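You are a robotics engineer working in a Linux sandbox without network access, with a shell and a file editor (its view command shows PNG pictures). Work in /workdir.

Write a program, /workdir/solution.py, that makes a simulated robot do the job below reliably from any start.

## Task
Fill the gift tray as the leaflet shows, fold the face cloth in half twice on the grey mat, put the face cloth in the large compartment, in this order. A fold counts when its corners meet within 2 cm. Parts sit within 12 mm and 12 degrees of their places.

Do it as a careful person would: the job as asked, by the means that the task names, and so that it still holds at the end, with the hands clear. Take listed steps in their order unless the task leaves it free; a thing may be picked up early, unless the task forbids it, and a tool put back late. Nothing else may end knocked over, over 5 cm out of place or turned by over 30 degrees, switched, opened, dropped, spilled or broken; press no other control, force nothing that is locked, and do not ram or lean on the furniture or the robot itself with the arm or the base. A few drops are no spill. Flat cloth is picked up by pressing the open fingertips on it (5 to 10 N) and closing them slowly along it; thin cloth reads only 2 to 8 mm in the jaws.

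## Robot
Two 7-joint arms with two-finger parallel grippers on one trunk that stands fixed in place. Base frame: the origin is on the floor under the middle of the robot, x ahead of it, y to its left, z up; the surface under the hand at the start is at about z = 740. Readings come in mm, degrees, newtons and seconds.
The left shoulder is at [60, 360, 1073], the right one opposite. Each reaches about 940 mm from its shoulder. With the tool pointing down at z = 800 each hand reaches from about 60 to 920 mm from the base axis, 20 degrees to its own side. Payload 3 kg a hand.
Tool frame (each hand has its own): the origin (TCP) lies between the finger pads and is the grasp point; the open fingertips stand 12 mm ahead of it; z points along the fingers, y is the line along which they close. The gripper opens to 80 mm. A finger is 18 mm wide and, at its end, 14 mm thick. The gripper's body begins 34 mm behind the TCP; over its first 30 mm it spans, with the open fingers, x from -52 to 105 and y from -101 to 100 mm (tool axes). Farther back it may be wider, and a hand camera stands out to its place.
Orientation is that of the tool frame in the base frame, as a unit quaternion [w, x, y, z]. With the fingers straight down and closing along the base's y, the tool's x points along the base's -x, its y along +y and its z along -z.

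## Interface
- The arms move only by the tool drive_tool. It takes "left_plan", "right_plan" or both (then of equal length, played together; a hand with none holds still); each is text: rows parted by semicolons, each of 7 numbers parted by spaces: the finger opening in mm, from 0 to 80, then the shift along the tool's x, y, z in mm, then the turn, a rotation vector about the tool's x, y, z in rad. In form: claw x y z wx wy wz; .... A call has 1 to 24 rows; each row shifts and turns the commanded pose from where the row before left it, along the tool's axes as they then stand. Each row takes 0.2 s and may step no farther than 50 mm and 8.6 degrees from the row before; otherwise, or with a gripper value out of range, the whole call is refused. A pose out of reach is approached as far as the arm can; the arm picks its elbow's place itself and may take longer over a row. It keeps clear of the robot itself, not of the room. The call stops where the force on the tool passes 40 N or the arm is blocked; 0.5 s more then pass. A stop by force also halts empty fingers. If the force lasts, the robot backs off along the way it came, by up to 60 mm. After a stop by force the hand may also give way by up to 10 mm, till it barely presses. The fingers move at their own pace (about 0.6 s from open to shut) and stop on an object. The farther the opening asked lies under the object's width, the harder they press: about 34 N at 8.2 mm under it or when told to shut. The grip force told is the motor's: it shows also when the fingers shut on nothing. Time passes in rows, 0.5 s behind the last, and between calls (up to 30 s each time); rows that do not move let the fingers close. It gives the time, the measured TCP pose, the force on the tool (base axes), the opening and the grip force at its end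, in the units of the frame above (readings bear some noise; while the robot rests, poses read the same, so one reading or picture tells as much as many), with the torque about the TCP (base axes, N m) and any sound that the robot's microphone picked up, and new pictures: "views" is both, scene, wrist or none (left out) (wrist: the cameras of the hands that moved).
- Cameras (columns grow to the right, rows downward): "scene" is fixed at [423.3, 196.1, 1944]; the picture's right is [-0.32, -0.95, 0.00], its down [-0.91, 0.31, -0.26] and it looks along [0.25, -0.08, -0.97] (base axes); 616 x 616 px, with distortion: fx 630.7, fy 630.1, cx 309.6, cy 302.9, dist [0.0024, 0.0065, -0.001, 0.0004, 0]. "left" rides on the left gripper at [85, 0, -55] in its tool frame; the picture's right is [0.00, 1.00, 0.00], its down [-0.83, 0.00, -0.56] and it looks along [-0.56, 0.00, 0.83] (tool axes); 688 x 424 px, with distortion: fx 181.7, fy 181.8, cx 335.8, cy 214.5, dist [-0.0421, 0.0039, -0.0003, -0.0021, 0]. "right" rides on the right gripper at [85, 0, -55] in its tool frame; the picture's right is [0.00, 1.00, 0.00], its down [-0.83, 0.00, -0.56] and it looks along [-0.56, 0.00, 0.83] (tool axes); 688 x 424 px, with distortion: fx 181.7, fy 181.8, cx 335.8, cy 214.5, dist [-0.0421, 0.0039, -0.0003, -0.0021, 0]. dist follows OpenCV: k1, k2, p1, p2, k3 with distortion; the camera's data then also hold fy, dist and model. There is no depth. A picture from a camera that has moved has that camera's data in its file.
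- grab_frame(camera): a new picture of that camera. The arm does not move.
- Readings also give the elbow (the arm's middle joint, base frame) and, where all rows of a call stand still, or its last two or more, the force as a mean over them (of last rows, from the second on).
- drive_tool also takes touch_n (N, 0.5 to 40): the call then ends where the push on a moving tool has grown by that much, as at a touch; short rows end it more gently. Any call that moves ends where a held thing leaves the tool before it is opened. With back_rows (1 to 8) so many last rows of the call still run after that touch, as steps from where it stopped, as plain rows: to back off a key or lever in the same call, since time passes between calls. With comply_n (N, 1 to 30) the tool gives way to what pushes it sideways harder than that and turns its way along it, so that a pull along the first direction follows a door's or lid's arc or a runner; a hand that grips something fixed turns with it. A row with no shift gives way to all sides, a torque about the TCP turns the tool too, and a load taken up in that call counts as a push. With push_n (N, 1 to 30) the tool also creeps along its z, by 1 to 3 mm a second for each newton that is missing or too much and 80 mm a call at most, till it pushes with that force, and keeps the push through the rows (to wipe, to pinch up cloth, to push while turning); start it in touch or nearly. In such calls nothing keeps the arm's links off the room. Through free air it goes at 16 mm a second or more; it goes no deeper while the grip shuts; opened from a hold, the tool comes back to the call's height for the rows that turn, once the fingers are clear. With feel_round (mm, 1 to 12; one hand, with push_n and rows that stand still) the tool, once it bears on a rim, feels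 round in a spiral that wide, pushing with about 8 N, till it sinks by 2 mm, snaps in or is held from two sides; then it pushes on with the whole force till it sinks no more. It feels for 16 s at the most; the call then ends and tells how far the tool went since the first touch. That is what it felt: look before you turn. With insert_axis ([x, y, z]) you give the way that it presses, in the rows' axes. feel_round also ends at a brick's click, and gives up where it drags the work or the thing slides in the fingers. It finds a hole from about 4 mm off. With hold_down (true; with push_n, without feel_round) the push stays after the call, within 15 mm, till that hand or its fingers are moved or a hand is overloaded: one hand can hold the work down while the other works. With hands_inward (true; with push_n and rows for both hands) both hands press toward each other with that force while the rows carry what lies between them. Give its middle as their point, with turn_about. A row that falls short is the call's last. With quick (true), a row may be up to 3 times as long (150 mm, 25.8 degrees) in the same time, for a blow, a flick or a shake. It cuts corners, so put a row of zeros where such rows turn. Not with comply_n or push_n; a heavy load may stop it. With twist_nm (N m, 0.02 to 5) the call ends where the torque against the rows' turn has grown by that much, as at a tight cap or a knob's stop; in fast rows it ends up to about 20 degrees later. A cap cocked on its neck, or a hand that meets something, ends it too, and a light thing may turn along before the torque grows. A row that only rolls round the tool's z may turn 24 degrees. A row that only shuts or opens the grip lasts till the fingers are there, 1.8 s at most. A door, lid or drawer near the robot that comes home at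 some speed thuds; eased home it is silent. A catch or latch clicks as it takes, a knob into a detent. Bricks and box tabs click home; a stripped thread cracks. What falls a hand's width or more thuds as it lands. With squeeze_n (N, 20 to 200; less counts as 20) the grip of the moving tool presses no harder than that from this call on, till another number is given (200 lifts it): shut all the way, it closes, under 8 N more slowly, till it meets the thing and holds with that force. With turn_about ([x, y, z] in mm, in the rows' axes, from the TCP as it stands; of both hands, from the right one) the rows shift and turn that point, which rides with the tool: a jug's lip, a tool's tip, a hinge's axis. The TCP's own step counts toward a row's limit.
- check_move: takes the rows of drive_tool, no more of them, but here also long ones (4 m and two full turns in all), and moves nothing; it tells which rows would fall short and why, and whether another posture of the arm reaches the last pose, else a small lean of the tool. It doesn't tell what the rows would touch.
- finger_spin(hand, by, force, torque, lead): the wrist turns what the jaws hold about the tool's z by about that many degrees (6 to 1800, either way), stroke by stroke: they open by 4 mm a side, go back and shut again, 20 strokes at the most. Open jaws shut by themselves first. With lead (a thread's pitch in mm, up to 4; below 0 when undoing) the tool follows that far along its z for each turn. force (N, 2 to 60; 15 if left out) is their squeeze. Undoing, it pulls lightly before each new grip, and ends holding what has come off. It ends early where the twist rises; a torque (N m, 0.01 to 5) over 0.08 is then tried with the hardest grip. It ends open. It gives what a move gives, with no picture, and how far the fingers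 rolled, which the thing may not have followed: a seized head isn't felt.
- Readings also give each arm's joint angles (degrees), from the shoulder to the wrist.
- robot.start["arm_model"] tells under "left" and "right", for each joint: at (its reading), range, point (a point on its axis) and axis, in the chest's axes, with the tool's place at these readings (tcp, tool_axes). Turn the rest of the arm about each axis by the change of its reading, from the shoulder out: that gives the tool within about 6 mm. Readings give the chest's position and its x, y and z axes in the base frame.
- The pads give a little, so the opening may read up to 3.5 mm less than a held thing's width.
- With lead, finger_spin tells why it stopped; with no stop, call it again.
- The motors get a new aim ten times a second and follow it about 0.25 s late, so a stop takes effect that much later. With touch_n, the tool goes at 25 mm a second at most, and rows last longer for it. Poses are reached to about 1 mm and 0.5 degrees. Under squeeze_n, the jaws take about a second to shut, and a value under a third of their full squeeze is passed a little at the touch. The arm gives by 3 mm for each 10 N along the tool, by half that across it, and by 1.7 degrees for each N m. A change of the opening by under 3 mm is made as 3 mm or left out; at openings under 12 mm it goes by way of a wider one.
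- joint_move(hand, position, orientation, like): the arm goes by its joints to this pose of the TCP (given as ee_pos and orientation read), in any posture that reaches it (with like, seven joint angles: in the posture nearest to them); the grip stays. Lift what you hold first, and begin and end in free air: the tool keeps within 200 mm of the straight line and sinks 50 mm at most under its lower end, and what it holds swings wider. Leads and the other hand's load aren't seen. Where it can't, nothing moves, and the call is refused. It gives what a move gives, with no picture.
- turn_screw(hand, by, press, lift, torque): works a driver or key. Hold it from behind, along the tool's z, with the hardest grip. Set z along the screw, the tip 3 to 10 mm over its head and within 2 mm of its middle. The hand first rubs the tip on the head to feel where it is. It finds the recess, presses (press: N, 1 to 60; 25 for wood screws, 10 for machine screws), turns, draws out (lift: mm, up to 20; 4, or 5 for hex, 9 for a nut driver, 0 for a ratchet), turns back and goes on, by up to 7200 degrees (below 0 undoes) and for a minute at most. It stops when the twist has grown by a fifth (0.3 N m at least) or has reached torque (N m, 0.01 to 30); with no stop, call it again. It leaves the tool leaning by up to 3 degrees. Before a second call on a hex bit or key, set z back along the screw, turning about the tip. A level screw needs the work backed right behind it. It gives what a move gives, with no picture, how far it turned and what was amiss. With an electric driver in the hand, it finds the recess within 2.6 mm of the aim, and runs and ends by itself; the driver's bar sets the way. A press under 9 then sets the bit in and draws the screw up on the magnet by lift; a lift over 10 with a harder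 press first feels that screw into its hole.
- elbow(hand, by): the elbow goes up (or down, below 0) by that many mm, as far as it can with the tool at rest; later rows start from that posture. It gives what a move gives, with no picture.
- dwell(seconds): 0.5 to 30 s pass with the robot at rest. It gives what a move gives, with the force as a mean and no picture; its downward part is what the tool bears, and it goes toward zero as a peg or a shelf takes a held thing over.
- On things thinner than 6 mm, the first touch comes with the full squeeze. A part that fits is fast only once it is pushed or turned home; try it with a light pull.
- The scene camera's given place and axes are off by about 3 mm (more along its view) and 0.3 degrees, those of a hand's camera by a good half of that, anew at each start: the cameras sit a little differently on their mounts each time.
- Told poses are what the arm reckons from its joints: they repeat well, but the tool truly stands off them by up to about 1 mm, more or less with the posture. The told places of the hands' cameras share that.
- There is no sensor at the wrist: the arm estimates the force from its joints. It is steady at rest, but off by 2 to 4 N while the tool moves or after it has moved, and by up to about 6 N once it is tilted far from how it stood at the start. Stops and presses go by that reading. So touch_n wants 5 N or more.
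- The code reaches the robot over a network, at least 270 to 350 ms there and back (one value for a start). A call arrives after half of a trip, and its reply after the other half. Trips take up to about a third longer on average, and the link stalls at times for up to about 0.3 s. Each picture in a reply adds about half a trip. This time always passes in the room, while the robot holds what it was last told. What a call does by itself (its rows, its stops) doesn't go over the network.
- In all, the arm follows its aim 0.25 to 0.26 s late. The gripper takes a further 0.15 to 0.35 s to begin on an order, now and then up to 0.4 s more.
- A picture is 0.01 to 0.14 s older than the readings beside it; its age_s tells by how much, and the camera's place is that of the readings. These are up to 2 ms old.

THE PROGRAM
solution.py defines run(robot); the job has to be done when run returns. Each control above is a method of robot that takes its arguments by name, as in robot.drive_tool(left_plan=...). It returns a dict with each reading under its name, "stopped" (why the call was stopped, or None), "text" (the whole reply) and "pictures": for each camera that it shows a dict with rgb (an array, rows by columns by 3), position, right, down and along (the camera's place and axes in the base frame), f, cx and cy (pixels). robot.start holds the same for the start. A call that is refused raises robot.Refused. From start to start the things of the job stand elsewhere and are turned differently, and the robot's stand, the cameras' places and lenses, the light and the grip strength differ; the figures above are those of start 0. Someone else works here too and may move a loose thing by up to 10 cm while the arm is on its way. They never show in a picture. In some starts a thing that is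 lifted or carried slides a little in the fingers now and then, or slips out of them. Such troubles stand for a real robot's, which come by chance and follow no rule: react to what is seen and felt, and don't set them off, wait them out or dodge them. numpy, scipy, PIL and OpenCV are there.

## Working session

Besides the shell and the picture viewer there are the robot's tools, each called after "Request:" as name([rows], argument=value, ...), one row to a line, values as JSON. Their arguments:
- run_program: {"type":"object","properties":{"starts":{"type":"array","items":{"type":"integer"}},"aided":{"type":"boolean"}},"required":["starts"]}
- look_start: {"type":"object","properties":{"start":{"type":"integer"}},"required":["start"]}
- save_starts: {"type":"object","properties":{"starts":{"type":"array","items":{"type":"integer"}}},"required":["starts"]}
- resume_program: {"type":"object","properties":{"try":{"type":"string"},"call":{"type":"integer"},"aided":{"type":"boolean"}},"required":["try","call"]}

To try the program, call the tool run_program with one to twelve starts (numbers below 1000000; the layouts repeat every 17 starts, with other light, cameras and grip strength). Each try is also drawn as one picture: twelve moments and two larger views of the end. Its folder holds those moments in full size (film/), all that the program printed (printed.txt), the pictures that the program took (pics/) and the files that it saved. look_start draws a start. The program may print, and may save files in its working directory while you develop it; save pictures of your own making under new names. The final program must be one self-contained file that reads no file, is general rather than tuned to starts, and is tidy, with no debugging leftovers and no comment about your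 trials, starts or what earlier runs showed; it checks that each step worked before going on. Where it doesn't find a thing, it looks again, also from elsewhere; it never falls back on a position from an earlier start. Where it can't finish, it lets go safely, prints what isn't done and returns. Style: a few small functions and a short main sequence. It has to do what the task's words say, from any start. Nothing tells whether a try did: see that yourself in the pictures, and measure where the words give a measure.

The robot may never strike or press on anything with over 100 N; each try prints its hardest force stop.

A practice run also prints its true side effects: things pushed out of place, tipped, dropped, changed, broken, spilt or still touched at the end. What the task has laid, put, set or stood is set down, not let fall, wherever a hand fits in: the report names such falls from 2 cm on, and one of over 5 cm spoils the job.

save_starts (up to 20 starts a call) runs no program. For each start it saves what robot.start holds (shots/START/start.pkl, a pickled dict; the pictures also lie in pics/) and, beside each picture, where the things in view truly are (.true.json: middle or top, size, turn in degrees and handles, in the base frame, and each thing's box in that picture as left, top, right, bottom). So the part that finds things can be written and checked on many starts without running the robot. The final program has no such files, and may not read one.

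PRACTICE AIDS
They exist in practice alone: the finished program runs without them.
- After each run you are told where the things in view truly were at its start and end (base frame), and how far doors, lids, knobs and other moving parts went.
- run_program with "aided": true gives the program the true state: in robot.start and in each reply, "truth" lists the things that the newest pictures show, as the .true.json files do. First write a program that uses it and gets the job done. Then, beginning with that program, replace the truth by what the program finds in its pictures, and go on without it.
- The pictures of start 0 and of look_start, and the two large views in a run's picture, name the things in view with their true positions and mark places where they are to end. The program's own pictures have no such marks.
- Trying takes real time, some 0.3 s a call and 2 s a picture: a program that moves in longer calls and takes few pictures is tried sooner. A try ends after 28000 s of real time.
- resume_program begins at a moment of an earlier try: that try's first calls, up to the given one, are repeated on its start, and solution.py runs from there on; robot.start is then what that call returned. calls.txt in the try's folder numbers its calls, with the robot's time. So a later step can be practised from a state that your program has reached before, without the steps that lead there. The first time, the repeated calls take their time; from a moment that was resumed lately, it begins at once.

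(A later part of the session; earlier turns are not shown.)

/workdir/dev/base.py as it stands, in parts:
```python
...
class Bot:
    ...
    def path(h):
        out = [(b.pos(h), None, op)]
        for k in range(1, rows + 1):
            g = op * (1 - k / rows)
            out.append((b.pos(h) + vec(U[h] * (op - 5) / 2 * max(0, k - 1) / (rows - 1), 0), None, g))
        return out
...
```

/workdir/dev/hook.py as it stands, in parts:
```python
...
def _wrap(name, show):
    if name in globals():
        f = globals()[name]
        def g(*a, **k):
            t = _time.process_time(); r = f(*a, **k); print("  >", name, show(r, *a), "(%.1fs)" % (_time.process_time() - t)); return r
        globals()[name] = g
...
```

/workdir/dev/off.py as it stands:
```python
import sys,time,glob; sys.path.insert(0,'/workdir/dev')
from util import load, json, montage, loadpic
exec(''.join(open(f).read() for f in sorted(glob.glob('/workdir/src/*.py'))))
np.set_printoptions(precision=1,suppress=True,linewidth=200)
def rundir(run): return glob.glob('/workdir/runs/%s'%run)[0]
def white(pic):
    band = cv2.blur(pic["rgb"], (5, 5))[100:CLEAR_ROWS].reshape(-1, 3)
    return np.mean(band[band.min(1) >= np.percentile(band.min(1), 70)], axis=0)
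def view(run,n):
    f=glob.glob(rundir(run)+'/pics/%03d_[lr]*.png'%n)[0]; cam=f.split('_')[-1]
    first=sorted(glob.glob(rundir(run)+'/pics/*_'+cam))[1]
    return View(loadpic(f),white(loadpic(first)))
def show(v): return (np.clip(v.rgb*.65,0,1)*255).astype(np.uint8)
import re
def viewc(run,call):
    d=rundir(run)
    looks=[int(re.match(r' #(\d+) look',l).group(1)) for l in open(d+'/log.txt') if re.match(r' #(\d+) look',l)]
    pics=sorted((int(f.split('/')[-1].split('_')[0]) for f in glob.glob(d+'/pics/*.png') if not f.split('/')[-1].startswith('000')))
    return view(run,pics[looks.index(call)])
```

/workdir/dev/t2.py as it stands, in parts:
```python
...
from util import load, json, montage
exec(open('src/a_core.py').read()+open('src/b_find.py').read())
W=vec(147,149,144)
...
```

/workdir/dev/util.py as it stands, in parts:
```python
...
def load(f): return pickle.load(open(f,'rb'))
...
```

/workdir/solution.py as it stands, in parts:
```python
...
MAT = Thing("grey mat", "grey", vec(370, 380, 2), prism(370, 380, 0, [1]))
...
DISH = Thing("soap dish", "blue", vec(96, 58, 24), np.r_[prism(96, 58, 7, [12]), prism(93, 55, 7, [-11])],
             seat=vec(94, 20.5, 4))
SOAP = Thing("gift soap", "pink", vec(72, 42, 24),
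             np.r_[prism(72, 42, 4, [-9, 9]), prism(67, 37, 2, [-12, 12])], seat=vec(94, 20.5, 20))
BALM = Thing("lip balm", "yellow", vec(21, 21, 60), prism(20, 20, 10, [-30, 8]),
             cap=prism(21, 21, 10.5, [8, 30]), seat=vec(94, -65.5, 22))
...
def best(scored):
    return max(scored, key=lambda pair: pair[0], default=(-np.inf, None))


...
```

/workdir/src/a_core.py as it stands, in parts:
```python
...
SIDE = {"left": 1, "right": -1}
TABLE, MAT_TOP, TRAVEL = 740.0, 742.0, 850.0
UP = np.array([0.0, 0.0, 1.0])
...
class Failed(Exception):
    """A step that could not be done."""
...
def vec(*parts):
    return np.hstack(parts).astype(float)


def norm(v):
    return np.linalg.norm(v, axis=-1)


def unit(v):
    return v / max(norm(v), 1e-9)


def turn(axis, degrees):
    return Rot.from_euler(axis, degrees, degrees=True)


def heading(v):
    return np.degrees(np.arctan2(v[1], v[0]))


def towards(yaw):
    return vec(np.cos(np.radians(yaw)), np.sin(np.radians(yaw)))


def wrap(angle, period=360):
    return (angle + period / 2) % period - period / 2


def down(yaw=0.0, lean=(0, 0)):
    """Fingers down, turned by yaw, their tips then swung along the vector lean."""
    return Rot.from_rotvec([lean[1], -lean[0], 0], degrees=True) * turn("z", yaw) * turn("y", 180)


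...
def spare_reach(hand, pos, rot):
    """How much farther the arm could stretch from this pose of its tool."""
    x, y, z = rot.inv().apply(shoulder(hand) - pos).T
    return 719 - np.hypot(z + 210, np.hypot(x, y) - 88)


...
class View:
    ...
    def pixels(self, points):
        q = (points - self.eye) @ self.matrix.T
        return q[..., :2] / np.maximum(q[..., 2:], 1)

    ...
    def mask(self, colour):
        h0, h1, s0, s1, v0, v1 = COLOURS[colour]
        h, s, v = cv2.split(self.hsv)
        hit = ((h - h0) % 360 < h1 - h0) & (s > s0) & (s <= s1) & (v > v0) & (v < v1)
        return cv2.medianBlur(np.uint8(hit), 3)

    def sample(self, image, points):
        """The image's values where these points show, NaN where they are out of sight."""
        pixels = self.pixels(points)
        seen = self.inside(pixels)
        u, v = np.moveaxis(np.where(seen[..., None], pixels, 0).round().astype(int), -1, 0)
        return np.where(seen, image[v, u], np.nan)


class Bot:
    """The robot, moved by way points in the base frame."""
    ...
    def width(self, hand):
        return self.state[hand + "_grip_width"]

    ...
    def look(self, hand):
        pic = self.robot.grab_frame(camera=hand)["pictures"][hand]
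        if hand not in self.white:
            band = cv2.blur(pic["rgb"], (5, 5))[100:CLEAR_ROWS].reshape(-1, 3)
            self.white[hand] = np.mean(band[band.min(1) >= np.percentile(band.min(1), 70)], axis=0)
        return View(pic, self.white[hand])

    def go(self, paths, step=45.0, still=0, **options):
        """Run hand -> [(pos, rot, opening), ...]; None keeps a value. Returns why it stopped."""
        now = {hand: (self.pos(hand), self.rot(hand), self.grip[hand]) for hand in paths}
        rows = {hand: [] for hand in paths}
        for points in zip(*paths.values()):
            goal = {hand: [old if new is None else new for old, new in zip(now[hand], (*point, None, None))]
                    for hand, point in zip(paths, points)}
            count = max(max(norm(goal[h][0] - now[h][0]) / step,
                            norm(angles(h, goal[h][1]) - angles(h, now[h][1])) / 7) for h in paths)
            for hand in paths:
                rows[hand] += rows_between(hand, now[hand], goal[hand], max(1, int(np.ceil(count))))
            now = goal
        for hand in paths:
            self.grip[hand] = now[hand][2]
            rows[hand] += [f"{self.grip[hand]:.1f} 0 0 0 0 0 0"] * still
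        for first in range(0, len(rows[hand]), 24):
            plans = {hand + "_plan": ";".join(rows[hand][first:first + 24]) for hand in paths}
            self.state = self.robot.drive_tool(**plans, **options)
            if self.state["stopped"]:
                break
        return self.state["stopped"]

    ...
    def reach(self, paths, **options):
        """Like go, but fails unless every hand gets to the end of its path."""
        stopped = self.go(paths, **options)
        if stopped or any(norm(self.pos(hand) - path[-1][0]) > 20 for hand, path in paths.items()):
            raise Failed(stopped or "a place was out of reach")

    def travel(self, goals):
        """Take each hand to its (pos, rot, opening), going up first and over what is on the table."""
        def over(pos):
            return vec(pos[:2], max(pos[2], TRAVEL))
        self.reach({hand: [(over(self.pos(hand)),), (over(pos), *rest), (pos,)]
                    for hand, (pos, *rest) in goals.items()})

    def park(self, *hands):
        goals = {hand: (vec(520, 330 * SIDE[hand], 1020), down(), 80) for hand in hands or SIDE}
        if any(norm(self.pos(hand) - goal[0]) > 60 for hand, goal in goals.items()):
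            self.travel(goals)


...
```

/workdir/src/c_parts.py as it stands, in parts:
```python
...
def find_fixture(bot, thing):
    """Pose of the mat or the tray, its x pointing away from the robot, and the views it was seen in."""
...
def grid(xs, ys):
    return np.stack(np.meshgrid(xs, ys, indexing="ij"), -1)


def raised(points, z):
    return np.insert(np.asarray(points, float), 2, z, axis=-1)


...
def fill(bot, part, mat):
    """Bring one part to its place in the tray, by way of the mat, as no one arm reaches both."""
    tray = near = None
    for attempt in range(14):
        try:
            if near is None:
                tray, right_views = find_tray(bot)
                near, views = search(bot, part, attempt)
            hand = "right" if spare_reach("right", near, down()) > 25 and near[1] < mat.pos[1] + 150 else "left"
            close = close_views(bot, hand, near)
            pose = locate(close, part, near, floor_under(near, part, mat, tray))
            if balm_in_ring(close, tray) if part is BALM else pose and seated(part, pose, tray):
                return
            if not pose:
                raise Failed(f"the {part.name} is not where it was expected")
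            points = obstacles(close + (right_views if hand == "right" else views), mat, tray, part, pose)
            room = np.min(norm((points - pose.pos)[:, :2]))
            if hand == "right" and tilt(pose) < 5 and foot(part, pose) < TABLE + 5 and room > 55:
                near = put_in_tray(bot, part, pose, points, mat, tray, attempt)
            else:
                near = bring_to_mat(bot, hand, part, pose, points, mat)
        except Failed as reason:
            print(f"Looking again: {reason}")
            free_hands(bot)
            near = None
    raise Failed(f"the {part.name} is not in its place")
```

View /tmp/a.png

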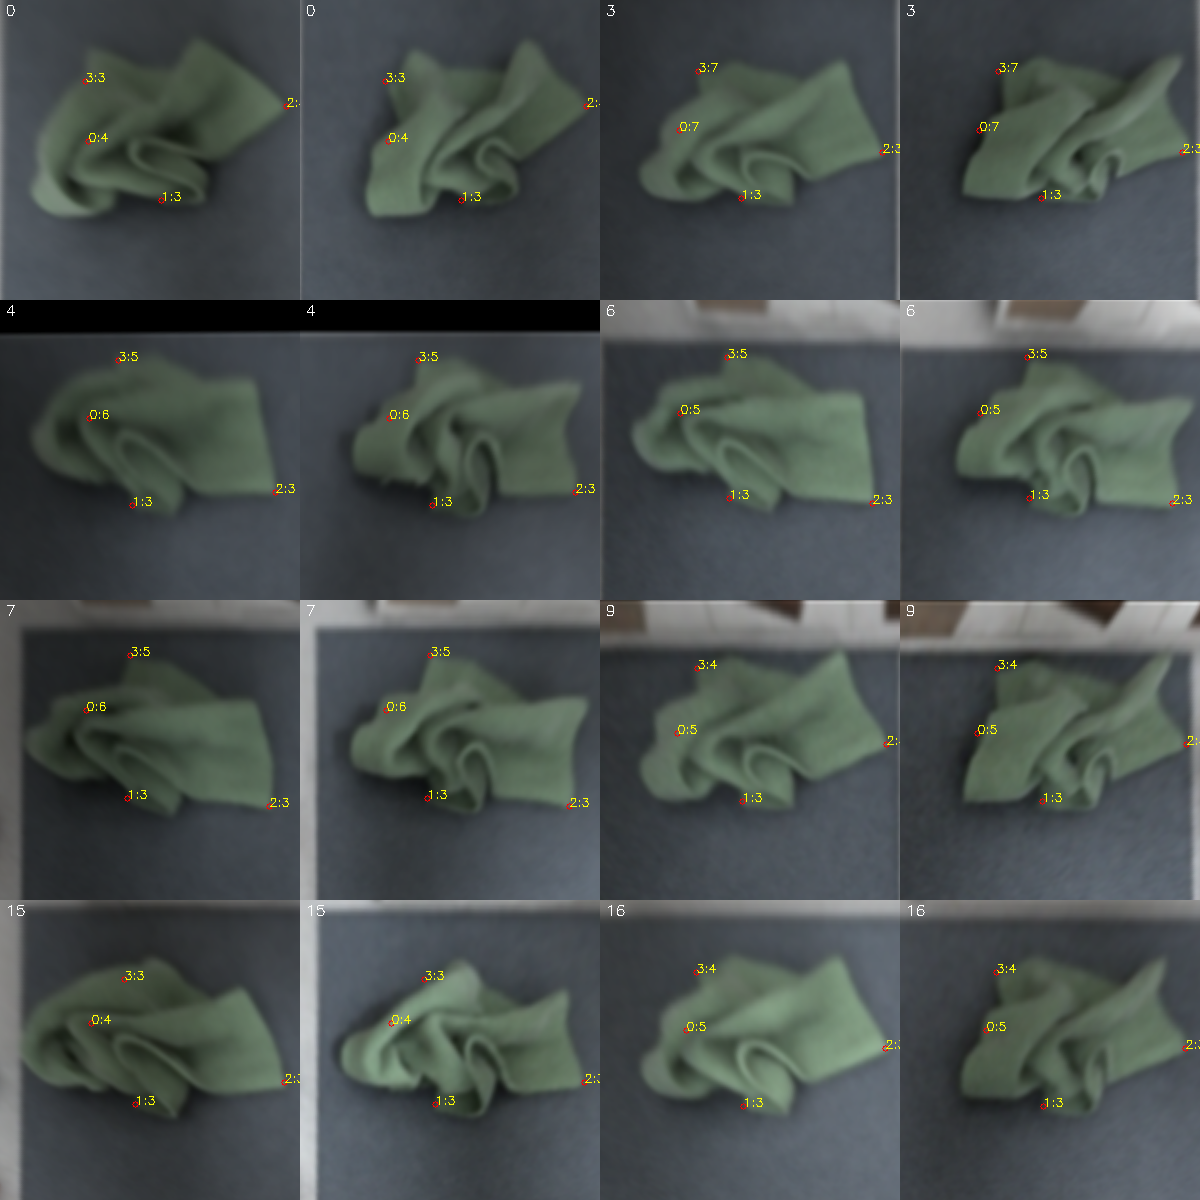

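```bash
cd /workdir && cat > src/d_cloth.py <<'EOF'
# ---------------------------------------------------------------- seeing the cloth

CLOTH = 268.0
Corner = namedtuple("Corner", "flaw pos inward")


def turned(v, degrees):
    return v @ turn("z", degrees).as_matrix()[:2, :2].T


def cloth_outline(bot, middle):
    """The cloth's outline, anticlockwise in steps of 2 mm, and how far the views differ along it."""
    views = []
    for x in sorted((-90, 90), key=lambda x: abs(middle[0] + x - bot.pos("right")[0])):
        bot.travel({hand: (vec(middle + vec(x, 110 * side), 1010), down(-90 * side, (0, -10 * side)), 80)
                    for hand, side in SIDE.items()})
        views += [bot.look(hand) for hand in SIDE]
    steps = np.arange(-270, 271)
    votes = np.array([view.sample(view.mask("green"), raised(middle + grid(steps, steps), MAT_TOP + 4))
                      for view in views])
    in_any = np.any(votes > 0, axis=0)
    in_all = cv2.medianBlur(np.uint8(in_any & ~np.any(votes == 0, axis=0)), 5)
    contour = max(cv2.findContours(in_all, cv2.RETR_EXTERNAL, cv2.CHAIN_APPROX_NONE)[0],
                  key=cv2.contourArea, default=[])
    if len(contour) < 200:
        raise Failed("the face cloth was not found")
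    cells = contour[:, 0, ::-1]
    length = np.cumsum(norm(cells - np.roll(cells, 4, axis=0))) / 4
    cells = cells[np.searchsorted(length, np.arange(0, length[-1], 2))]
    differ = cv2.blur(np.float32(in_any > in_all), (31, 31)) * 31
    return middle + steps[cells], differ[tuple(cells.T)]


def find_corners(outline, differ):
    """Tips of the outline, best first: a true corner is square, straight-edged and lies low."""
    ahead, behind = (np.array([np.roll(outline, k * way, axis=0) - outline for k in range(4, 20)]) for way in (-1, 1))
    legs = np.r_[turned(ahead, 45), turned(behind, -45)]
    inward = legs.sum(0) / norm(legs.sum(0))[:, None]
    flaws = np.mean(abs(np.sum(legs * turned(inward, 90), axis=-1)), axis=0)
    corners = []
    for i in np.argsort(flaws):
        if flaws[i] < 11 and all(norm(outline[i] - corner.pos) > 30 for corner in corners):
            corners.append(Corner(flaws[i] + differ[i] / 4, outline[i], inward[i]))
    return sorted(corners, key=lambda corner: corner.flaw)


# ---------------------------------------------------------------- handling the cloth

def pinch(bot, bites, depth=36, lean=5, push=7):
    """Take hand -> (point on an edge, inward direction, yaw): one finger beside the cloth, one pressed on it."""
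    opening, paths = depth + 7, {}
    for hand, (edge, inward, yaw) in bites.items():
        paths[hand] = (vec(edge + inward * (depth - opening / 2), MAT_TOP + 45), down(yaw, inward * lean), opening)
    bot.travel(paths)
    bot.go({hand: [(path[0] - UP * 28,)] for hand, path in paths.items()}, step=4, touch_n=8)
    bot.go({hand: [()] * 6 for hand in bites}, push_n=push)
    bot.go({hand: [(bot.pos(hand) + vec(bite[1], 0) * max(0, share - 0.1) * opening / 2, None, opening * (1 - share))
                   for share in np.linspace(0, 1, 13)] for hand, bite in bites.items()}, push_n=push, still=2)
    check_hold(bot, bites)


def check_hold(bot, hands):
    if any(bot.width(hand) < 1 for hand in hands):
        raise Failed("the face cloth is not in the fingers")


def release(bot, hands, opening):
    bot.go({hand: [(None, None, opening), (), (bot.pos(hand) + UP * 45,)] for hand in hands})


def corner_bite(corner, yaw):
    """The bite at a corner for a hand whose yaw looks along the edge that it takes."""
    inward = towards(yaw + 90) * np.sign(towards(yaw + 90) @ corner.inward)
    return corner.pos + 21 * corner.inward - 15 * inward, inward, yaw


def in_reach(hand, corner, mat):
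    pos = vec(corner.pos + 21 * corner.inward, MAT_TOP + 14)
    return spare_reach(hand, pos, down()) > 18 and -215 < pos[0] - mat.pos[0] < 120


def choose_bites(outline, corners, mat, alone):
    """Two corners that seem to share an edge, else the best single one."""
    pairs = []
    for left, right in product(corners, repeat=2):
        line = right.pos - left.pos
        if 170 < norm(line) < CLOTH + 12 and line[1] < 40 and in_reach("left", left, mat) and in_reach("right", right, mat):
            across = (outline - left.pos) @ turned(unit(line), 90)
            beyond = min(across.max(), -across.min())
            flaw = left.flaw + right.flaw + beyond / 8 + abs(CLOTH - norm(line)) / 20 + abs(line[0]) / 100
            pairs.append((-flaw, (left, right)))
    score, pair = best(pairs)
    print("  pair", score)
    if score > -25 and not alone:
        yaw = heading(pair[1].pos - pair[0].pos)
        return {"left": corner_bite(pair[0], yaw), "right": corner_bite(pair[1], yaw + 180)}
    for corner, hand in product(corners, ("right", "left")):
        if in_reach(hand, corner, mat):
            yaw = -45 * SIDE[hand]
            return {hand: corner_bite(corner, yaw + wrap(heading(corner.inward) + 45 - yaw, 90))}
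    raise Failed("the face cloth is out of reach")


def spread(bot, bites, middle):
    """Let the cloth hang from its corners and draw it over the table's edge onto the mat."""
    def both(half, *points):
        return {hand: [(vec(middle + vec(x, SIDE[hand] * half), z), down(-90 * SIDE[hand])) for x, z in points]
                for hand in bites}

    bot.park(*set(SIDE) - set(bites))
    pinch(bot, bites)
    bot.reach({hand: [(bot.pos(hand) + UP * 70,)] for hand in bites}, step=20)
    if len(bites) == 2:
        half = norm(bot.pos("left") - bot.pos("right")) / 2
        bot.reach(both(half, (bot.pos("left")[0] - middle[0], 960), (-235, 1040)), step=35)
        if half < 113:
            bot.go(both(135, (-235, 1040)), step=2, touch_n=6)
            half = norm(bot.pos("left") - bot.pos("right")) / 2 - 2
        bot.reach(both(half, (-235, 830), (-155, 790), (72, 775), (107, 764)), step=30)
    else:
        hand, = bites
        rot, way = down(-135 * SIDE[hand]), towards(-40 * SIDE[hand])
        bot.reach({hand: [(bot.pos(hand) + UP * 200,), (vec(middle - way * 320, 1130), rot)]
                   + [(vec(middle + way * s, z),) for s, z in ((-320, 830), (-200, 790), (120, 775), (160, 764))]}, step=35)
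    check_hold(bot, bites)
    release(bot, bites, 70)


def flat_square(outline, corners):
    """The corners from near right anticlockwise if the cloth lies open and flat, else None."""
    middle = outline.mean(0)
    square = np.array(sorted((corner.pos for corner in corners[:4]), key=lambda pos: heading(pos - middle)))
    sides = norm(square - np.roll(square, 1, axis=0))
    print("  sides", sides, cv2.contourArea(np.float32(outline)) / CLOTH ** 2, [round(c.flaw, 1) for c in corners])
    if len(square) == 4 and np.all(abs(sides - CLOTH + 4) < 9) and cv2.contourArea(np.float32(outline)) > 0.93 * CLOTH ** 2:
        return square


def flatten(bot, mat, middle, first_alone):
    for attempt in range(5):
        try:
            outline, differ = cloth_outline(bot, middle)
            corners = find_corners(outline, differ)
            square = flat_square(outline, corners)
            if square is not None:
                return square
            spread(bot, choose_bites(outline, corners, mat, attempt == 0 and first_alone), middle)
        except Failed as reason:
            print(f"Looking again: {reason}")
            release(bot, SIDE, 80)
    raise Failed("the face cloth could not be spread out")


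EOF
python3 - <<'EOF'
p='src/a_core.py'; s=open(p).read()
s=s.replace("(*point, None, None))]","(*point, None, None, None))]")
s=s.replace("for hand in hands or SIDE}","for hand in hands}")
open(p,'w').write(s)
EOF
cat >> dev/hook.py <<'EOF'
_VIEWS = []; _NTOP = [0]
_look = Bot.look
def _lk(self, hand):
    v = _look(self, hand); _VIEWS.append(v); del _VIEWS[:-4]; return v
Bot.look = _lk
def _outl(r, bot, middle, *a):
    st = np.arange(240, -240, -1.5); pts = raised(middle + grid(st, st), 746)
    ims = [cv2.remap((np.clip(v.rgb * .9, 0, 1) * 255).astype(np.uint8), np.float32(v.pixels(pts)), None, cv2.INTER_CUBIC) for v in _VIEWS]
    im = ims[-1].copy(); im[:, :160] = ims[-2][:, :160]
    px = lambda p: (int((240 - (p[1] - middle[1])) / 1.5), int((240 - (p[0] - middle[0])) / 1.5))
    for p in r[0][::2]: cv2.circle(im, px(p), 0, (255, 255, 255))
    for c in find_corners(*r)[:6]:
        cv2.line(im, px(c.pos), px(c.pos + 20 * c.inward), (255, 255, 0)); cv2.putText(im, "%.1f" % c.flaw, px(c.pos - 25 * c.inward + vec(-5, 15)), 0, 0.35, (255, 255, 0))
    t = TRUTH.get("face cloth")
    for p in (t or {}).get("own_corners", []): cv2.circle(im, px(p), 3, (255, 0, 0), 1)
    _NTOP[0] += 1
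    cv2.imwrite("top%02d.png" % _NTOP[0], im[..., ::-1])
    _pickle.dump((r, middle, t, [(v.eye, v.matrix, np.float16(v.rgb)) for v in _VIEWS]), open("top%02d.pkl" % _NTOP[0], "wb"))
    return "top%02d rect %s" % (_NTOP[0], vec(*cv2.minAreaRect(np.float32(r[0]))))
_wrap("cloth_outline", _outl)
_wrap("choose_bites", lambda r, *a: str(r))
EOF
cat > dev/m_flat.py <<'EOF'
def run(robot):
    bot = Bot(robot)
    mat, _ = find_fixture(bot, MAT)
    if tuple(TRUTH["soap dish"]["centre"][:2]) in ((930, 214), (698, 213)):
        for part in (DISH, SOAP, BALM):
            fill(bot, part, mat)
        return
    middle = vec(mat.pos[0] - 45, mat.pos[1] * 0.6)
    flatten(bot, mat, middle, True)
EOF
cat > dev/build.sh <<'EOF'
#!/bin/sh
cd /workdir && cat src/[a-d]*.py dev/$1.py dev/hook.py > solution.py && python3 -c "import ast;ast.parse(open('solution.py').read())" && python3 -m pyflakes solution.py 2>/dev/null; true
EOF
chmod +x dev/build.sh; sed -i 's/for attempt in range(14)/for attempt in range(9)/' src/c_parts.py; dev/build.sh m_flat; python3 - <<'EOF'
import json,glob
for s in (3,6,0,4,15,9,7):
    names=set()
    for f in glob.glob(f'/workdir/shots/{s}/pics/*.true.json'): names|={t['name'] for t in json.load(open(f))['things']}
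    print(s,'soap dish' in names)
exec(open('/workdir/dev/off.py').read())
# orientation test of outline
m=np.zeros((541,541),np.uint8); m[100:368,120:388]=1
c=cv2.findContours(m, cv2.RETR_EXTERNAL, cv2.CHAIN_APPROX_NONE)[0][0]; cells=c[:,0,::-1]
length = np.cumsum(norm(cells - np.roll(cells, 4, axis=0))) / 4
cells = cells[np.searchsorted(length, np.arange(0, length[-1], 2))]
print(find_corners(cells.astype(float),np.zeros(len(cells))))
EOF
```

```text
3 True
6 True
0 True
4 True
15 True
9 True
7 True
[Corner(flaw=np.float64(3.747002708109903e-15), pos=array([100., 120.]), inward=array([0.7, 0.7])), Corner(flaw=np.float64(0.4998818944119556), pos=array([367., 386.]), inward=array([-0.7, -0.7])), Corner(flaw=np.float64(0.49988189441195613), pos=array([366., 120.]), inward=array([-0.7,  0.7])), Corner(flaw=np.float64(0.5109849575583761), pos=array([100., 386.]), inward=array([ 0.7, -0.7]))]
```

Request:
run_program(starts=[3,6,0,4,7,9,15,16], aided=true)

```text
start 3: the program ran to its end; ended at 342 s after 163 calls; force stops 0; side effects: none; picture: runs/019_start3/film.png
truly, at the start (base frame, mm): soap dish middle [930.0, 214.0, 752.0], turned 33.0 degrees; gift soap middle [511.0, 251.0, 752.0], turned -73.0 degrees; lip balm stick middle [644.0, 275.0, 770.0], turned 88.0 degrees; face cloth middle [663.0, -52.0, 764.0], its own corners [[683.0, 19.0, 749.0], [615.0, -43.0, 745.0], [661.0, -184.0, 745.0], [742.0, 0.0, 749.0]], 31% lying open; grey mat top [655.0, -10.0, 742.0], turned -90.0 degrees; large compartment top [578.0, -325.0, 746.0], turned -90.0 degrees; thumb nut middle [495.0, 595.0, 748.0], turned -90.0 degrees; gift tray middle [625.0, -325.0, 754.0], turned -90.0 degrees; side wall middle [577.0, 432.0, 768.0], turned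 -90.0 degrees; slab mould base middle [645.0, 700.0, 784.0], turned -90.0 degrees; short divider middle [555.0, 880.0, 768.0], turned 0.0 degrees; side wall middle [622.0, 432.0, 768.0], turned -90.0 degrees; short divider middle [555.0, 920.0, 768.0], turned 0.0 degrees; gift tray leaflet middle [946.0, -125.0, 873.0], turned -91.0 degrees
truly, at the end (base frame, mm): soap dish middle [717.0, -306.0, 758.0], turned -90.0 degrees; gift soap middle [719.0, -304.0, 774.0], turned -90.0 degrees; lip balm stick middle [718.0, -391.0, 776.0], turned 88.0 degrees; face cloth middle [663.0, -52.0, 764.0], its own corners [[683.0, 19.0, 749.0], [615.0, -43.0, 745.0], [661.0, -184.0, 745.0], [742.0, 0.0, 749.0]], 31% lying open; grey mat top [655.0, -10.0, 742.0], turned -90.0 degrees; large compartment top [578.0, -325.0, 746.0], turned -90.0 degrees; gift tray middle [625.0, -325.0, 754.0], turned -90.0 degrees; brown mailer left inner wall middle [580.0, -554.0, 741.0], turned to -0.0 degrees (shut 90.0, open 0.0); brown mailer left wall top middle [580.0, -585.0, 741.0], turned to -0.0 degrees (shut 90.0, open 0.0); brown mailer left back ear middle [659.0, -628.0, 741.0], turned to 0.0 degrees (shut 90.0, open 0.0); brown mailer left lid wing middle [739.0, -637.0, 741.0], turned to 0.0 degrees (shut 90.0, open 0.0); side wall middle [577.0, 432.0, 768.0], turned -90.0 degrees; brown mailer left outer wall middle [580.0, -617.0, 741.0], turned to -0.0 degrees (shut 90.0, open 0.0); side wall middle [622.0, 432.0, 768.0], turned -90.0 degrees; long divider middle [667.0, 432.0, 768.0], turned -90.0 degrees; board holder middle [645.0, 432.0, 749.0], turned -90.0 degrees
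truly, parts that move: brown mailer left inner wall turns from 90 (shut) to 0 (open) degrees: -0 at the start, -0 to -0 on the way, -0 at the end; brown mailer left wall top turns from 90 (shut) to 0 (open) degrees: -0 at the start, -0 to -0 on the way, -0 at the end; brown mailer left outer wall turns from 90 (shut) to 0 (open) degrees: -0 at the start, -0 to -0 on the way, -0 at the end; brown mailer left back ear turns from 90 (shut) to 0 (open) degrees: 0 at the start, 0 to 0 on the way, 0 at the end; brown mailer left lid wing turns from 90 (shut) to 0 (open) degrees: 0 at the start, 0 to 0 on the way, 0 at the end; brown mailer left front ear turns from 90 (shut) to 0 (open) degrees: -0 at the start, -0 to -0 on the way, -0 at the end; brown mailer lid turns from 90 (shut) to 0 (open) degrees: -0 at the start, -0 to -0 on the way, -0 at the end; brown mailer back wall turns from 90 (shut) to 0 (open) degrees: -0 at the start, -0 to -0 on the way, -0 at the end
REAL 487

start 6: the program ran to its end; ended at 740 s after 362 calls; force stops 0; side effects: none; picture: runs/019_start6/film.png
truly, at the start (base frame, mm): soap dish middle [698.0, 213.0, 752.0], turned 88.0 degrees; gift soap middle [600.0, 202.0, 752.0], turned 57.0 degrees; lip balm stick middle [809.0, 247.0, 770.0], turned 98.0 degrees; face cloth middle [727.0, -23.0, 764.0], its own corners [[764.0, 47.0, 747.0], [679.0, -2.0, 745.0], [674.0, -145.0, 745.0], [820.0, 0.0, 747.0]], 32% lying open; grey mat top [655.0, -60.0, 742.0], turned -90.0 degrees; large compartment top [578.0, -375.0, 746.0], turned -90.0 degrees; side wall middle [577.0, 382.0, 768.0], turned -90.0 degrees; side wall middle [622.0, 382.0, 768.0], turned -90.0 degrees; long divider middle [667.0, 382.0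, 768.0], turned -90.0 degrees; board holder middle [645.0, 382.0, 749.0], turned -90.0 degrees; long divider middle [712.0, 382.0, 768.0], turned -90.0 degrees; gift tray middle [625.0, -375.0, 754.0], turned -90.0 degrees
truly, at the end (base frame, mm): soap dish middle [718.0, -352.0, 758.0], turned 90.0 degrees; gift soap middle [721.0, -351.0, 774.0], turned 89.0 degrees; lip balm stick middle [638.0, 256.0, 751.0], turned 88.0 degrees; face cloth middle [727.0, -23.0, 764.0], its own corners [[764.0, 47.0, 747.0], [679.0, -2.0, 745.0], [674.0, -145.0, 745.0], [820.0, 0.0, 747.0]], 32% lying open; grey mat top [655.0, -60.0, 742.0], turned -90.0 degrees; large compartment top [578.0, -370.0, 746.0], turned -90.0 degrees; side wall middle [622.0, 382.0, 768.0], turned -90.0 degrees; long divider middle [667.0, 382.0, 768.0], turned -90.0 degrees; side wall middle [577.0, 382.0, 768.0], turned -90.0 degrees; board holder middle [645.0, 382.0, 749.0], turned -90.0 degrees; long divider middle [712.0, 382.0, 768.0], turned -90.0 degrees; gift tray middle [625.0, -371.0, 754.0], turned -90.0 degrees; brown mailer left inner wall middle [580.0, -604.0, 741.0], turned to -0.0 degrees (shut 90.0, open 0.0); slab mould base middle [645.0, 650.0, 784.0], turned -90.0 degrees; brown mailer left wall top middle [580.0, -635.0, 741.0], turned to -0.0 degrees (shut 90.0, open 0.0); clamp bar middle [780.0, 650.0, 746.0], turned -90.0 degrees
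truly, parts that move: brown mailer left inner wall turns from 90 (shut) to 0 (open) degrees: -0 at the start, -0 to -0 on the way, -0 at the end; brown mailer left wall top turns from 90 (shut) to 0 (open) degrees: -0 at the start, -0 to -0 on the way, -0 at the end; brown mailer left back ear turns from 90 (shut) to 0 (open) degrees: 0 at the start, 0 to 0 on the way, 0 at the end; brown mailer left lid wing turns from 90 (shut) to 0 (open) degrees: 0 at the start, 0 to 0 on the way, 0 at the end; brown mailer left outer wall turns from 90 (shut) to 0 (open) degrees: -0 at the start, -0 to -0 on the way, -0 at the end; brown mailer left front ear turns from 90 (shut) to 0 (open) degrees: -0 at the start, -0 to -0 on the way, -0 at the end; brown mailer lid turns from 90 (shut) to 0 (open) degrees: -0 at the start, -0 to -0 on the way, -0 at the end
Looking again: the hand did not get to the gift soap
Looking again: stopped in row 9 (right hand): the held thing left the tool; the commanded pose is now the measured one
Looking again: stopped in row 12 (left hand): the held thing left the tool; the commanded pose is now the measured one
Looking again: the lip balm is not where it was expected
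Looking again: the lip balm is not where it was expected
Looking again: the lip balm is not where it was expected
Looking again: the lip balm is not where it was expected
Looking again: the lip balm is not where it was expected
Looking again: the lip balm is not where it was expected
Looking again: the lip balm is not where it was expected
Looking again: the lip balm is not where it was expected
CRASH Traceback (most recent call last):
REAL 963

start 0: the program ran to its end; ended at 92 s after 41 calls; force stops 0; side effects: none; picture: runs/019_start0/film.png
truly, at the start (base frame, mm): soap dish middle [870.0, 426.0, 752.0], turned -58.0 degrees; gift soap middle [736.0, 364.0, 752.0], turned -3.0 degrees; lip balm stick middle [582.0, 407.0, 770.0], turned -60.0 degrees; face cloth middle [677.0, 124.0, 764.0], its own corners [[686.0, 186.0, 746.0], [627.0, 113.0, 745.0], [721.0, -12.0, 745.0], [746.0, 189.0, 745.0]], 32% lying open; grey mat top [705.0, 90.0, 742.0], turned -90.0 degrees; large compartment top [628.0, -225.0, 746.0], turned -90.0 degrees; gift tray middle [675.0, -225.0, 754.0], turned -90.0 degrees; thumb nut middle [545.0, 695.0, 748.0], turned -90.0 degrees; brown mailer left inner wall middle [630.0, -454.0, 741.0], turned to -0.0 degrees (shut 90.0, open 0.0); side wall middle [627.0, 532.0, 768.0], turned -90.0 degrees; brown mailer left wall top middle [630.0, -485.0, 741.0], turned to -0.0 degrees (shut 90.0, open 0.0)
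truly, at the end (base frame, mm): soap dish middle [870.0, 426.0, 752.0], turned -58.0 degrees; gift soap middle [736.0, 364.0, 752.0], turned -3.0 degrees; lip balm stick middle [582.0, 407.0, 770.0], turned -60.0 degrees; face cloth middle [658.0, 54.0, 745.0], its own corners [[524.0, -79.0, 745.0], [790.0, -74.0, 746.0], [791.0, 185.0, 751.0], [538.0, 189.0, 750.0]], 96% lying open; grey mat top [705.0, 90.0, 742.0], turned -90.0 degrees; large compartment top [628.0, -225.0, 746.0], turned -90.0 degrees; gift tray middle [675.0, -225.0, 754.0], turned -90.0 degrees; side wall middle [627.0, 532.0, 768.0], turned -90.0 degrees
truly, parts that move: brown mailer left inner wall turns from 90 (shut) to 0 (open) degrees: -0 at the start, -0 to -0 on the way, -0 at the end; brown mailer left wall top turns from 90 (shut) to 0 (open) degrees: -0 at the start, -0 to -0 on the way, -0 at the end; brown mailer left front ear turns from 90 (shut) to 0 (open) degrees: -0 at the start, -0 to -0 on the way, -0 at the end; brown mailer left outer wall turns from 90 (shut) to 0 (open) degrees: -0 at the start, -0 to -0 on the way, -0 at the end; brown mailer left back ear turns from 90 (shut) to 0 (open) degrees: 0 at the start, 0 to 0 on the way, 0 at the end
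Looking again: a place was out of reach
REAL 309

start 4: the program ran to its end; ended at 166 s after 73 calls; force stops 1, the hardest at 40 N; side effects: none; picture: runs/019_start4/film.png
truly, at the start (base frame, mm): soap dish middle [788.0, 217.0, 752.0], turned -8.0 degrees; gift soap middle [633.0, 234.0, 752.0], turned 96.0 degrees; lip balm stick middle [593.0, 310.0, 770.0], turned 96.0 degrees; face cloth middle [763.0, 12.0, 763.0], its own corners [[795.0, 73.0, 748.0], [708.0, 30.0, 745.0], [721.0, -113.0, 745.0], [853.0, 44.0, 747.0]], 32% lying open; grey mat top [705.0, -10.0, 742.0], turned -90.0 degrees; large compartment top [628.0, -325.0, 746.0], turned -90.0 degrees; side wall middle [627.0, 432.0, 768.0], turned -90.0 degrees; side wall middle [672.0, 432.0, 768.0], turned -90.0 degrees; gift tray middle [675.0, -325.0, 754.0], turned -90.0 degrees; long divider middle [717.0, 432.0, 768.0], turned -90.0 degrees; board holder middle [695.0, 432.0, 749.0], turned -90.0 degrees; long divider middle [762.0, 432.0, 768.0], turned -90.0 degrees; thumb nut middle [545.0, 595.0, 748.0], turned -90.0 degrees
truly, at the end (base frame, mm): soap dish middle [788.0, 217.0, 752.0], turned -8.0 degrees; gift soap middle [633.0, 234.0, 752.0], turned 96.0 degrees; face cloth middle [662.0, -9.0, 745.0], its own corners [[529.0, -143.0, 746.0], [796.0, -134.0, 746.0], [795.0, 125.0, 750.0], [539.0, 124.0, 747.0]], 97% lying open; grey mat top [705.0, -10.0, 742.0], turned -90.0 degrees; large compartment top [628.0, -325.0, 746.0], turned -90.0 degrees; gift tray leaflet middle [999.0, -85.0, 873.0], turned -90.0 degrees; gift tray middle [675.0, -325.0, 754.0], turned -90.0 degrees; long divider middle [762.0, 432.0, 768.0], turned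 -90.0 degrees; long divider middle [717.0, 432.0, 768.0], turned -90.0 degrees; board holder middle [695.0, 432.0, 749.0], turned -90.0 degrees; side wall middle [672.0, 432.0, 768.0], turned -90.0 degrees; side wall middle [627.0, 432.0, 768.0], turned -90.0 degrees
truly, parts that move: brown mailer left inner wall turns from 90 (shut) to 0 (open) degrees: -0 at the start, -0 to -0 on the way, -0 at the end; brown mailer left wall top turns from 90 (shut) to 0 (open) degrees: -0 at the start, -0 to -0 on the way, -0 at the end; brown mailer left outer wall turns from 90 (shut) to 0 (open) degrees: -0 at the start, -0 to -0 on the way, -0 at the end
Looking again: a place was out of reach
Looking again: a place was out of reach
Looking again: the face cloth is not in the fingers
CRASH Traceback (most recent call last):
REAL 457

start 7: the program ran to its end; ended at 116 s after 55 calls; force stops 0; side effects: none; picture: runs/019_start7/film.png
truly, at the start (base frame, mm): soap dish middle [516.0, 263.0, 752.0], turned 1.0 degrees; gift soap middle [621.0, 237.0, 752.0], turned 162.0 degrees; lip balm stick middle [639.0, 296.0, 770.0], turned -176.0 degrees; face cloth middle [709.0, 44.0, 764.0], its own corners [[749.0, 108.0, 748.0], [661.0, 67.0, 745.0], [653.0, -75.0, 745.0], [804.0, 64.0, 747.0]], 32% lying open; grey mat top [655.0, -10.0, 742.0], turned -90.0 degrees; large compartment top [578.0, -325.0, 746.0], turned -90.0 degrees; gift tray middle [625.0, -325.0, 754.0], turned -90.0 degrees; side wall middle [577.0, 432.0, 768.0], turned -90.0 degrees; side wall middle [622.0, 432.0, 768.0], turned -90.0 degrees; long divider middle [667.0, 432.0, 768.0], turned -90.0 degrees; board holder middle [645.0, 432.0, 749.0], turned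 -90.0 degrees; long divider middle [712.0, 432.0, 768.0], turned -90.0 degrees; brown mailer left inner wall middle [580.0, -554.0, 741.0], turned to -0.0 degrees (shut 90.0, open 0.0)
truly, at the end (base frame, mm): soap dish middle [516.0, 263.0, 752.0], turned 1.0 degrees; gift soap middle [621.0, 237.0, 752.0], turned 162.0 degrees; lip balm stick middle [639.0, 296.0, 770.0], turned -176.0 degrees; face cloth middle [609.0, -9.0, 745.0], its own corners [[746.0, -134.0, 756.0], [489.0, -143.0, 755.0], [474.0, 121.0, 746.0], [738.0, 122.0, 757.0]], 97% lying open; grey mat top [655.0, -10.0, 742.0], turned -90.0 degrees; large compartment top [578.0, -325.0, 746.0], turned -90.0 degrees; gift tray middle [625.0, -325.0, 754.0], turned -90.0 degrees; side wall middle [577.0, 432.0, 768.0], turned -90.0 degrees; side wall middle [622.0, 432.0, 768.0], turned -90.0 degrees; long divider middle [667.0, 432.0, 768.0], turned -90.0 degrees; board holder middle [645.0, 432.0, 749.0], turned -90.0 degrees
truly, parts that move: brown mailer left inner wall turns from 90 (shut) to 0 (open) degrees: -0 at the start, -0 to -0 on the way, -0 at the end; brown mailer left wall top turns from 90 (shut) to 0 (open) degrees: -0 at the start, -0 to -0 on the way, -0 at the end; brown mailer left outer wall turns from 90 (shut) to 0 (open) degrees: -0 at the start, -0 to -0 on the way, -0 at the end
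REAL 414

start 9: the program ran to its end; ended at 122 s after 55 calls; force stops 0; side effects: none; picture: runs/019_start9/film.png
truly, at the start (base frame, mm): soap dish middle [642.0, 260.0, 752.0], turned -4.0 degrees; gift soap middle [519.0, 240.0, 752.0], turned -32.0 degrees; lip balm stick middle [733.0, 293.0, 770.0], turned -12.0 degrees; face cloth middle [731.0, -50.0, 764.0], its own corners [[748.0, 23.0, 747.0], [680.0, -42.0, 745.0], [737.0, -186.0, 745.0], [813.0, 3.0, 746.0]], 33% lying open; grey mat top [655.0, -10.0, 742.0], turned -90.0 degrees; large compartment top [578.0, -325.0, 746.0], turned -90.0 degrees; thumb nut middle [495.0, 595.0, 748.0], turned -90.0 degrees; short divider middle [555.0, 880.0, 768.0], turned 0.0 degrees; short divider middle [555.0, 920.0, 768.0], turned 0.0 degrees; slab mould base middle [645.0, 700.0, 784.0], turned -90.0 degrees; board holder middle [555.0, 940.0, 749.0], turned 0.0 degrees; gift tray middle [625.0, -325.0, 754.0], turned -90.0 degrees; side wall middle [577.0, 432.0, 768.0], turned -90.0 degrees; clamp bar middle [780.0, 700.0, 746.0], turned -90.0 degrees; side wall middle [622.0, 432.0, 768.0], turned -90.0 degrees; long divider middle [667.0, 432.0, 768.0], turned -90.0 degrees
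truly, at the end (base frame, mm): soap dish middle [642.0, 260.0, 752.0], turned -4.0 degrees; gift soap middle [519.0, 240.0, 752.0], turned -32.0 degrees; lip balm stick middle [733.0, 293.0, 770.0], turned -12.0 degrees; face cloth middle [618.0, -8.0, 745.0], its own corners [[752.0, -141.0, 751.0], [491.0, -139.0, 758.0], [486.0, 126.0, 745.0], [749.0, 124.0, 755.0]], 100% lying open; grey mat top [655.0, -10.0, 742.0], turned -90.0 degrees; large compartment top [578.0, -325.0, 746.0], turned -90.0 degrees; gift tray middle [625.0, -325.0, 754.0], turned -90.0 degrees; side wall middle [577.0, 432.0, 768.0], turned -90.0 degrees; side wall middle [622.0, 432.0, 768.0], turned -90.0 degrees; long divider middle [667.0, 432.0, 768.0], turned -90.0 degrees; board holder middle [645.0, 432.0, 749.0], turned -90.0 degrees
truly, parts that move: brown mailer left inner wall turns from 90 (shut) to 0 (open) degrees: -0 at the start, -0 to -0 on the way, -0 at the end; brown mailer left wall top turns from 90 (shut) to 0 (open) degrees: -0 at the start, -0 to -0 on the way, -0 at the end; brown mailer left outer wall turns from 90 (shut) to 0 (open) degrees: -0 at the start, -0 to -0 on the way, -0 at the end
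REAL 408

start 15: the program ran to its end; ended at 186 s after 78 calls; force stops 0; side effects: none; picture: runs/019_start15/film.png
truly, at the start (base frame, mm): soap dish middle [679.0, 305.0, 752.0], turned -142.0 degrees; gift soap middle [551.0, 291.0, 752.0], turned -106.0 degrees; lip balm stick middle [935.0, 211.0, 770.0], turned 36.0 degrees; face cloth middle [687.0, 95.0, 764.0], its own corners [[714.0, 154.0, 746.0], [633.0, 110.0, 745.0], [655.0, -39.0, 745.0], [758.0, 121.0, 745.0]], 31% lying open; grey mat top [655.0, 40.0, 742.0], turned -90.0 degrees; large compartment top [578.0, -275.0, 746.0], turned -90.0 degrees; thumb nut middle [495.0, 645.0, 748.0], turned -90.0 degrees; gift tray middle [625.0, -275.0, 754.0], turned -90.0 degrees; short divider middle [555.0, 930.0, 768.0], turned 0.0 degrees; slab mould base middle [645.0, 750.0, 784.0], turned -90.0 degrees; short divider middle [555.0, 970.0, 768.0], turned 0.0 degrees; board holder middle [555.0, 990.0, 749.0], turned 0.0 degrees; side wall middle [577.0, 482.0, 768.0], turned -90.0 degrees; side wall middle [622.0, 482.0, 768.0], turned -90.0 degrees; long divider middle [667.0, 482.0, 768.0], turned -90.0 degrees; board holder middle [645.0, 482.0, 749.0], turned -90.0 degrees
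truly, at the end (base frame, mm): soap dish middle [679.0, 305.0, 752.0], turned -142.0 degrees; gift soap middle [551.0, 291.0, 752.0], turned -106.0 degrees; lip balm stick middle [935.0, 211.0, 770.0], turned 36.0 degrees; face cloth middle [646.0, -17.0, 749.0], its own corners [[491.0, -128.0, 756.0], [728.0, -110.0, 745.0], [744.0, 153.0, 756.0], [723.0, -85.0, 745.0]], 56% lying open; grey mat top [655.0, 40.0, 742.0], turned -90.0 degrees; large compartment top [578.0, -275.0, 746.0], turned -90.0 degrees; gift tray middle [625.0, -275.0, 754.0], turned -90.0 degrees; gift tray leaflet middle [944.0, -43.0, 873.0], turned -88.0 degrees; long divider middle [712.0, 482.0, 768.0], turned -90.0 degrees; long divider middle [667.0, 482.0, 768.0], turned -90.0 degrees; board holder middle [645.0, 482.0, 749.0], turned -90.0 degrees; side wall middle [622.0, 482.0, 768.0], turned -90.0 degrees; side wall middle [577.0, 482.0, 768.0], turned -90.0 degrees; brown mailer left inner wall middle [580.0, -504.0, 741.0], turned to -0.0 degrees (shut 90.0, open 0.0)
truly, parts that move: brown mailer left inner wall turns from 90 (shut) to 0 (open) degrees: -0 at the start, -0 to -0 on the way, -0 at the end; brown mailer left wall top turns from 90 (shut) to 0 (open) degrees: -0 at the start, -0 to -0 on the way, -0 at the end; brown mailer left outer wall turns from 90 (shut) to 0 (open) degrees: -0 at the start, -0 to -0 on the way, -0 at the end; brown mailer left front ear turns from 90 (shut) to 0 (open) degrees: -0 at the start, -0 to -0 on the way, -0 at the end
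Looking again: a place was out of reach
CRASH Traceback (most recent call last):
REAL 599

start 16: the program ran to its end; ended at 115 s after 54 calls; force stops 0; side effects: none; picture: runs/019_start16/film.png
truly, at the start (base frame, mm): soap dish middle [588.0, 214.0, 753.0], turned 143.0 degrees; gift soap middle [763.0, 243.0, 752.0], turned -22.0 degrees; lip balm stick middle [498.0, 297.0, 770.0], turned -23.0 degrees; face cloth middle [698.0, -2.0, 763.0], its own corners [[718.0, 62.0, 747.0], [642.0, 5.0, 745.0], [700.0, -137.0, 745.0], [776.0, 52.0, 746.0]], 32% lying open; grey mat top [655.0, -10.0, 742.0], turned -90.0 degrees; large compartment top [578.0, -325.0, 746.0], turned -90.0 degrees; side wall middle [622.0, 432.0, 768.0], turned -90.0 degrees; side wall middle [577.0, 432.0, 768.0], turned -90.0 degrees; long divider middle [667.0, 432.0, 768.0], turned -90.0 degrees; long divider middle [712.0, 432.0, 768.0], turned -90.0 degrees; board holder middle [645.0, 432.0, 749.0], turned -90.0 degrees; gift tray middle [625.0, -325.0, 754.0], turned -90.0 degrees; thumb nut middle [495.0, 595.0, 748.0], turned -90.0 degrees
truly, at the end (base frame, mm): soap dish middle [588.0, 214.0, 753.0], turned 143.0 degrees; gift soap middle [763.0, 243.0, 752.0], turned -22.0 degrees; lip balm stick middle [498.0, 297.0, 770.0], turned -23.0 degrees; face cloth middle [612.0, -6.0, 745.0], its own corners [[741.0, -142.0, 750.0], [475.0, -132.0, 751.0], [491.0, 135.0, 745.0], [756.0, 116.0, 753.0]], 100% lying open; grey mat top [655.0, -10.0, 742.0], turned -90.0 degrees; large compartment top [578.0, -325.0, 746.0], turned -90.0 degrees; gift tray middle [625.0, -325.0, 754.0], turned -90.0 degrees; side wall middle [577.0,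 432.0, 768.0], turned -90.0 degrees; side wall middle [622.0, 432.0, 768.0], turned -90.0 degrees; long divider middle [667.0, 432.0, 768.0], turned -90.0 degrees; board holder middle [645.0, 432.0, 749.0], turned -90.0 degrees
truly, parts that move: brown mailer left inner wall turns from 90 (shut) to 0 (open) degrees: -0 at the start, -0 to -0 on the way, -0 at the end; brown mailer left wall top turns from 90 (shut) to 0 (open) degrees: -0 at the start, -0 to -0 on the way, -0 at the end; brown mailer left outer wall turns from 90 (shut) to 0 (open) degrees: -0 at the start, -0 to -0 on the way, -0 at the end
REAL 372
```

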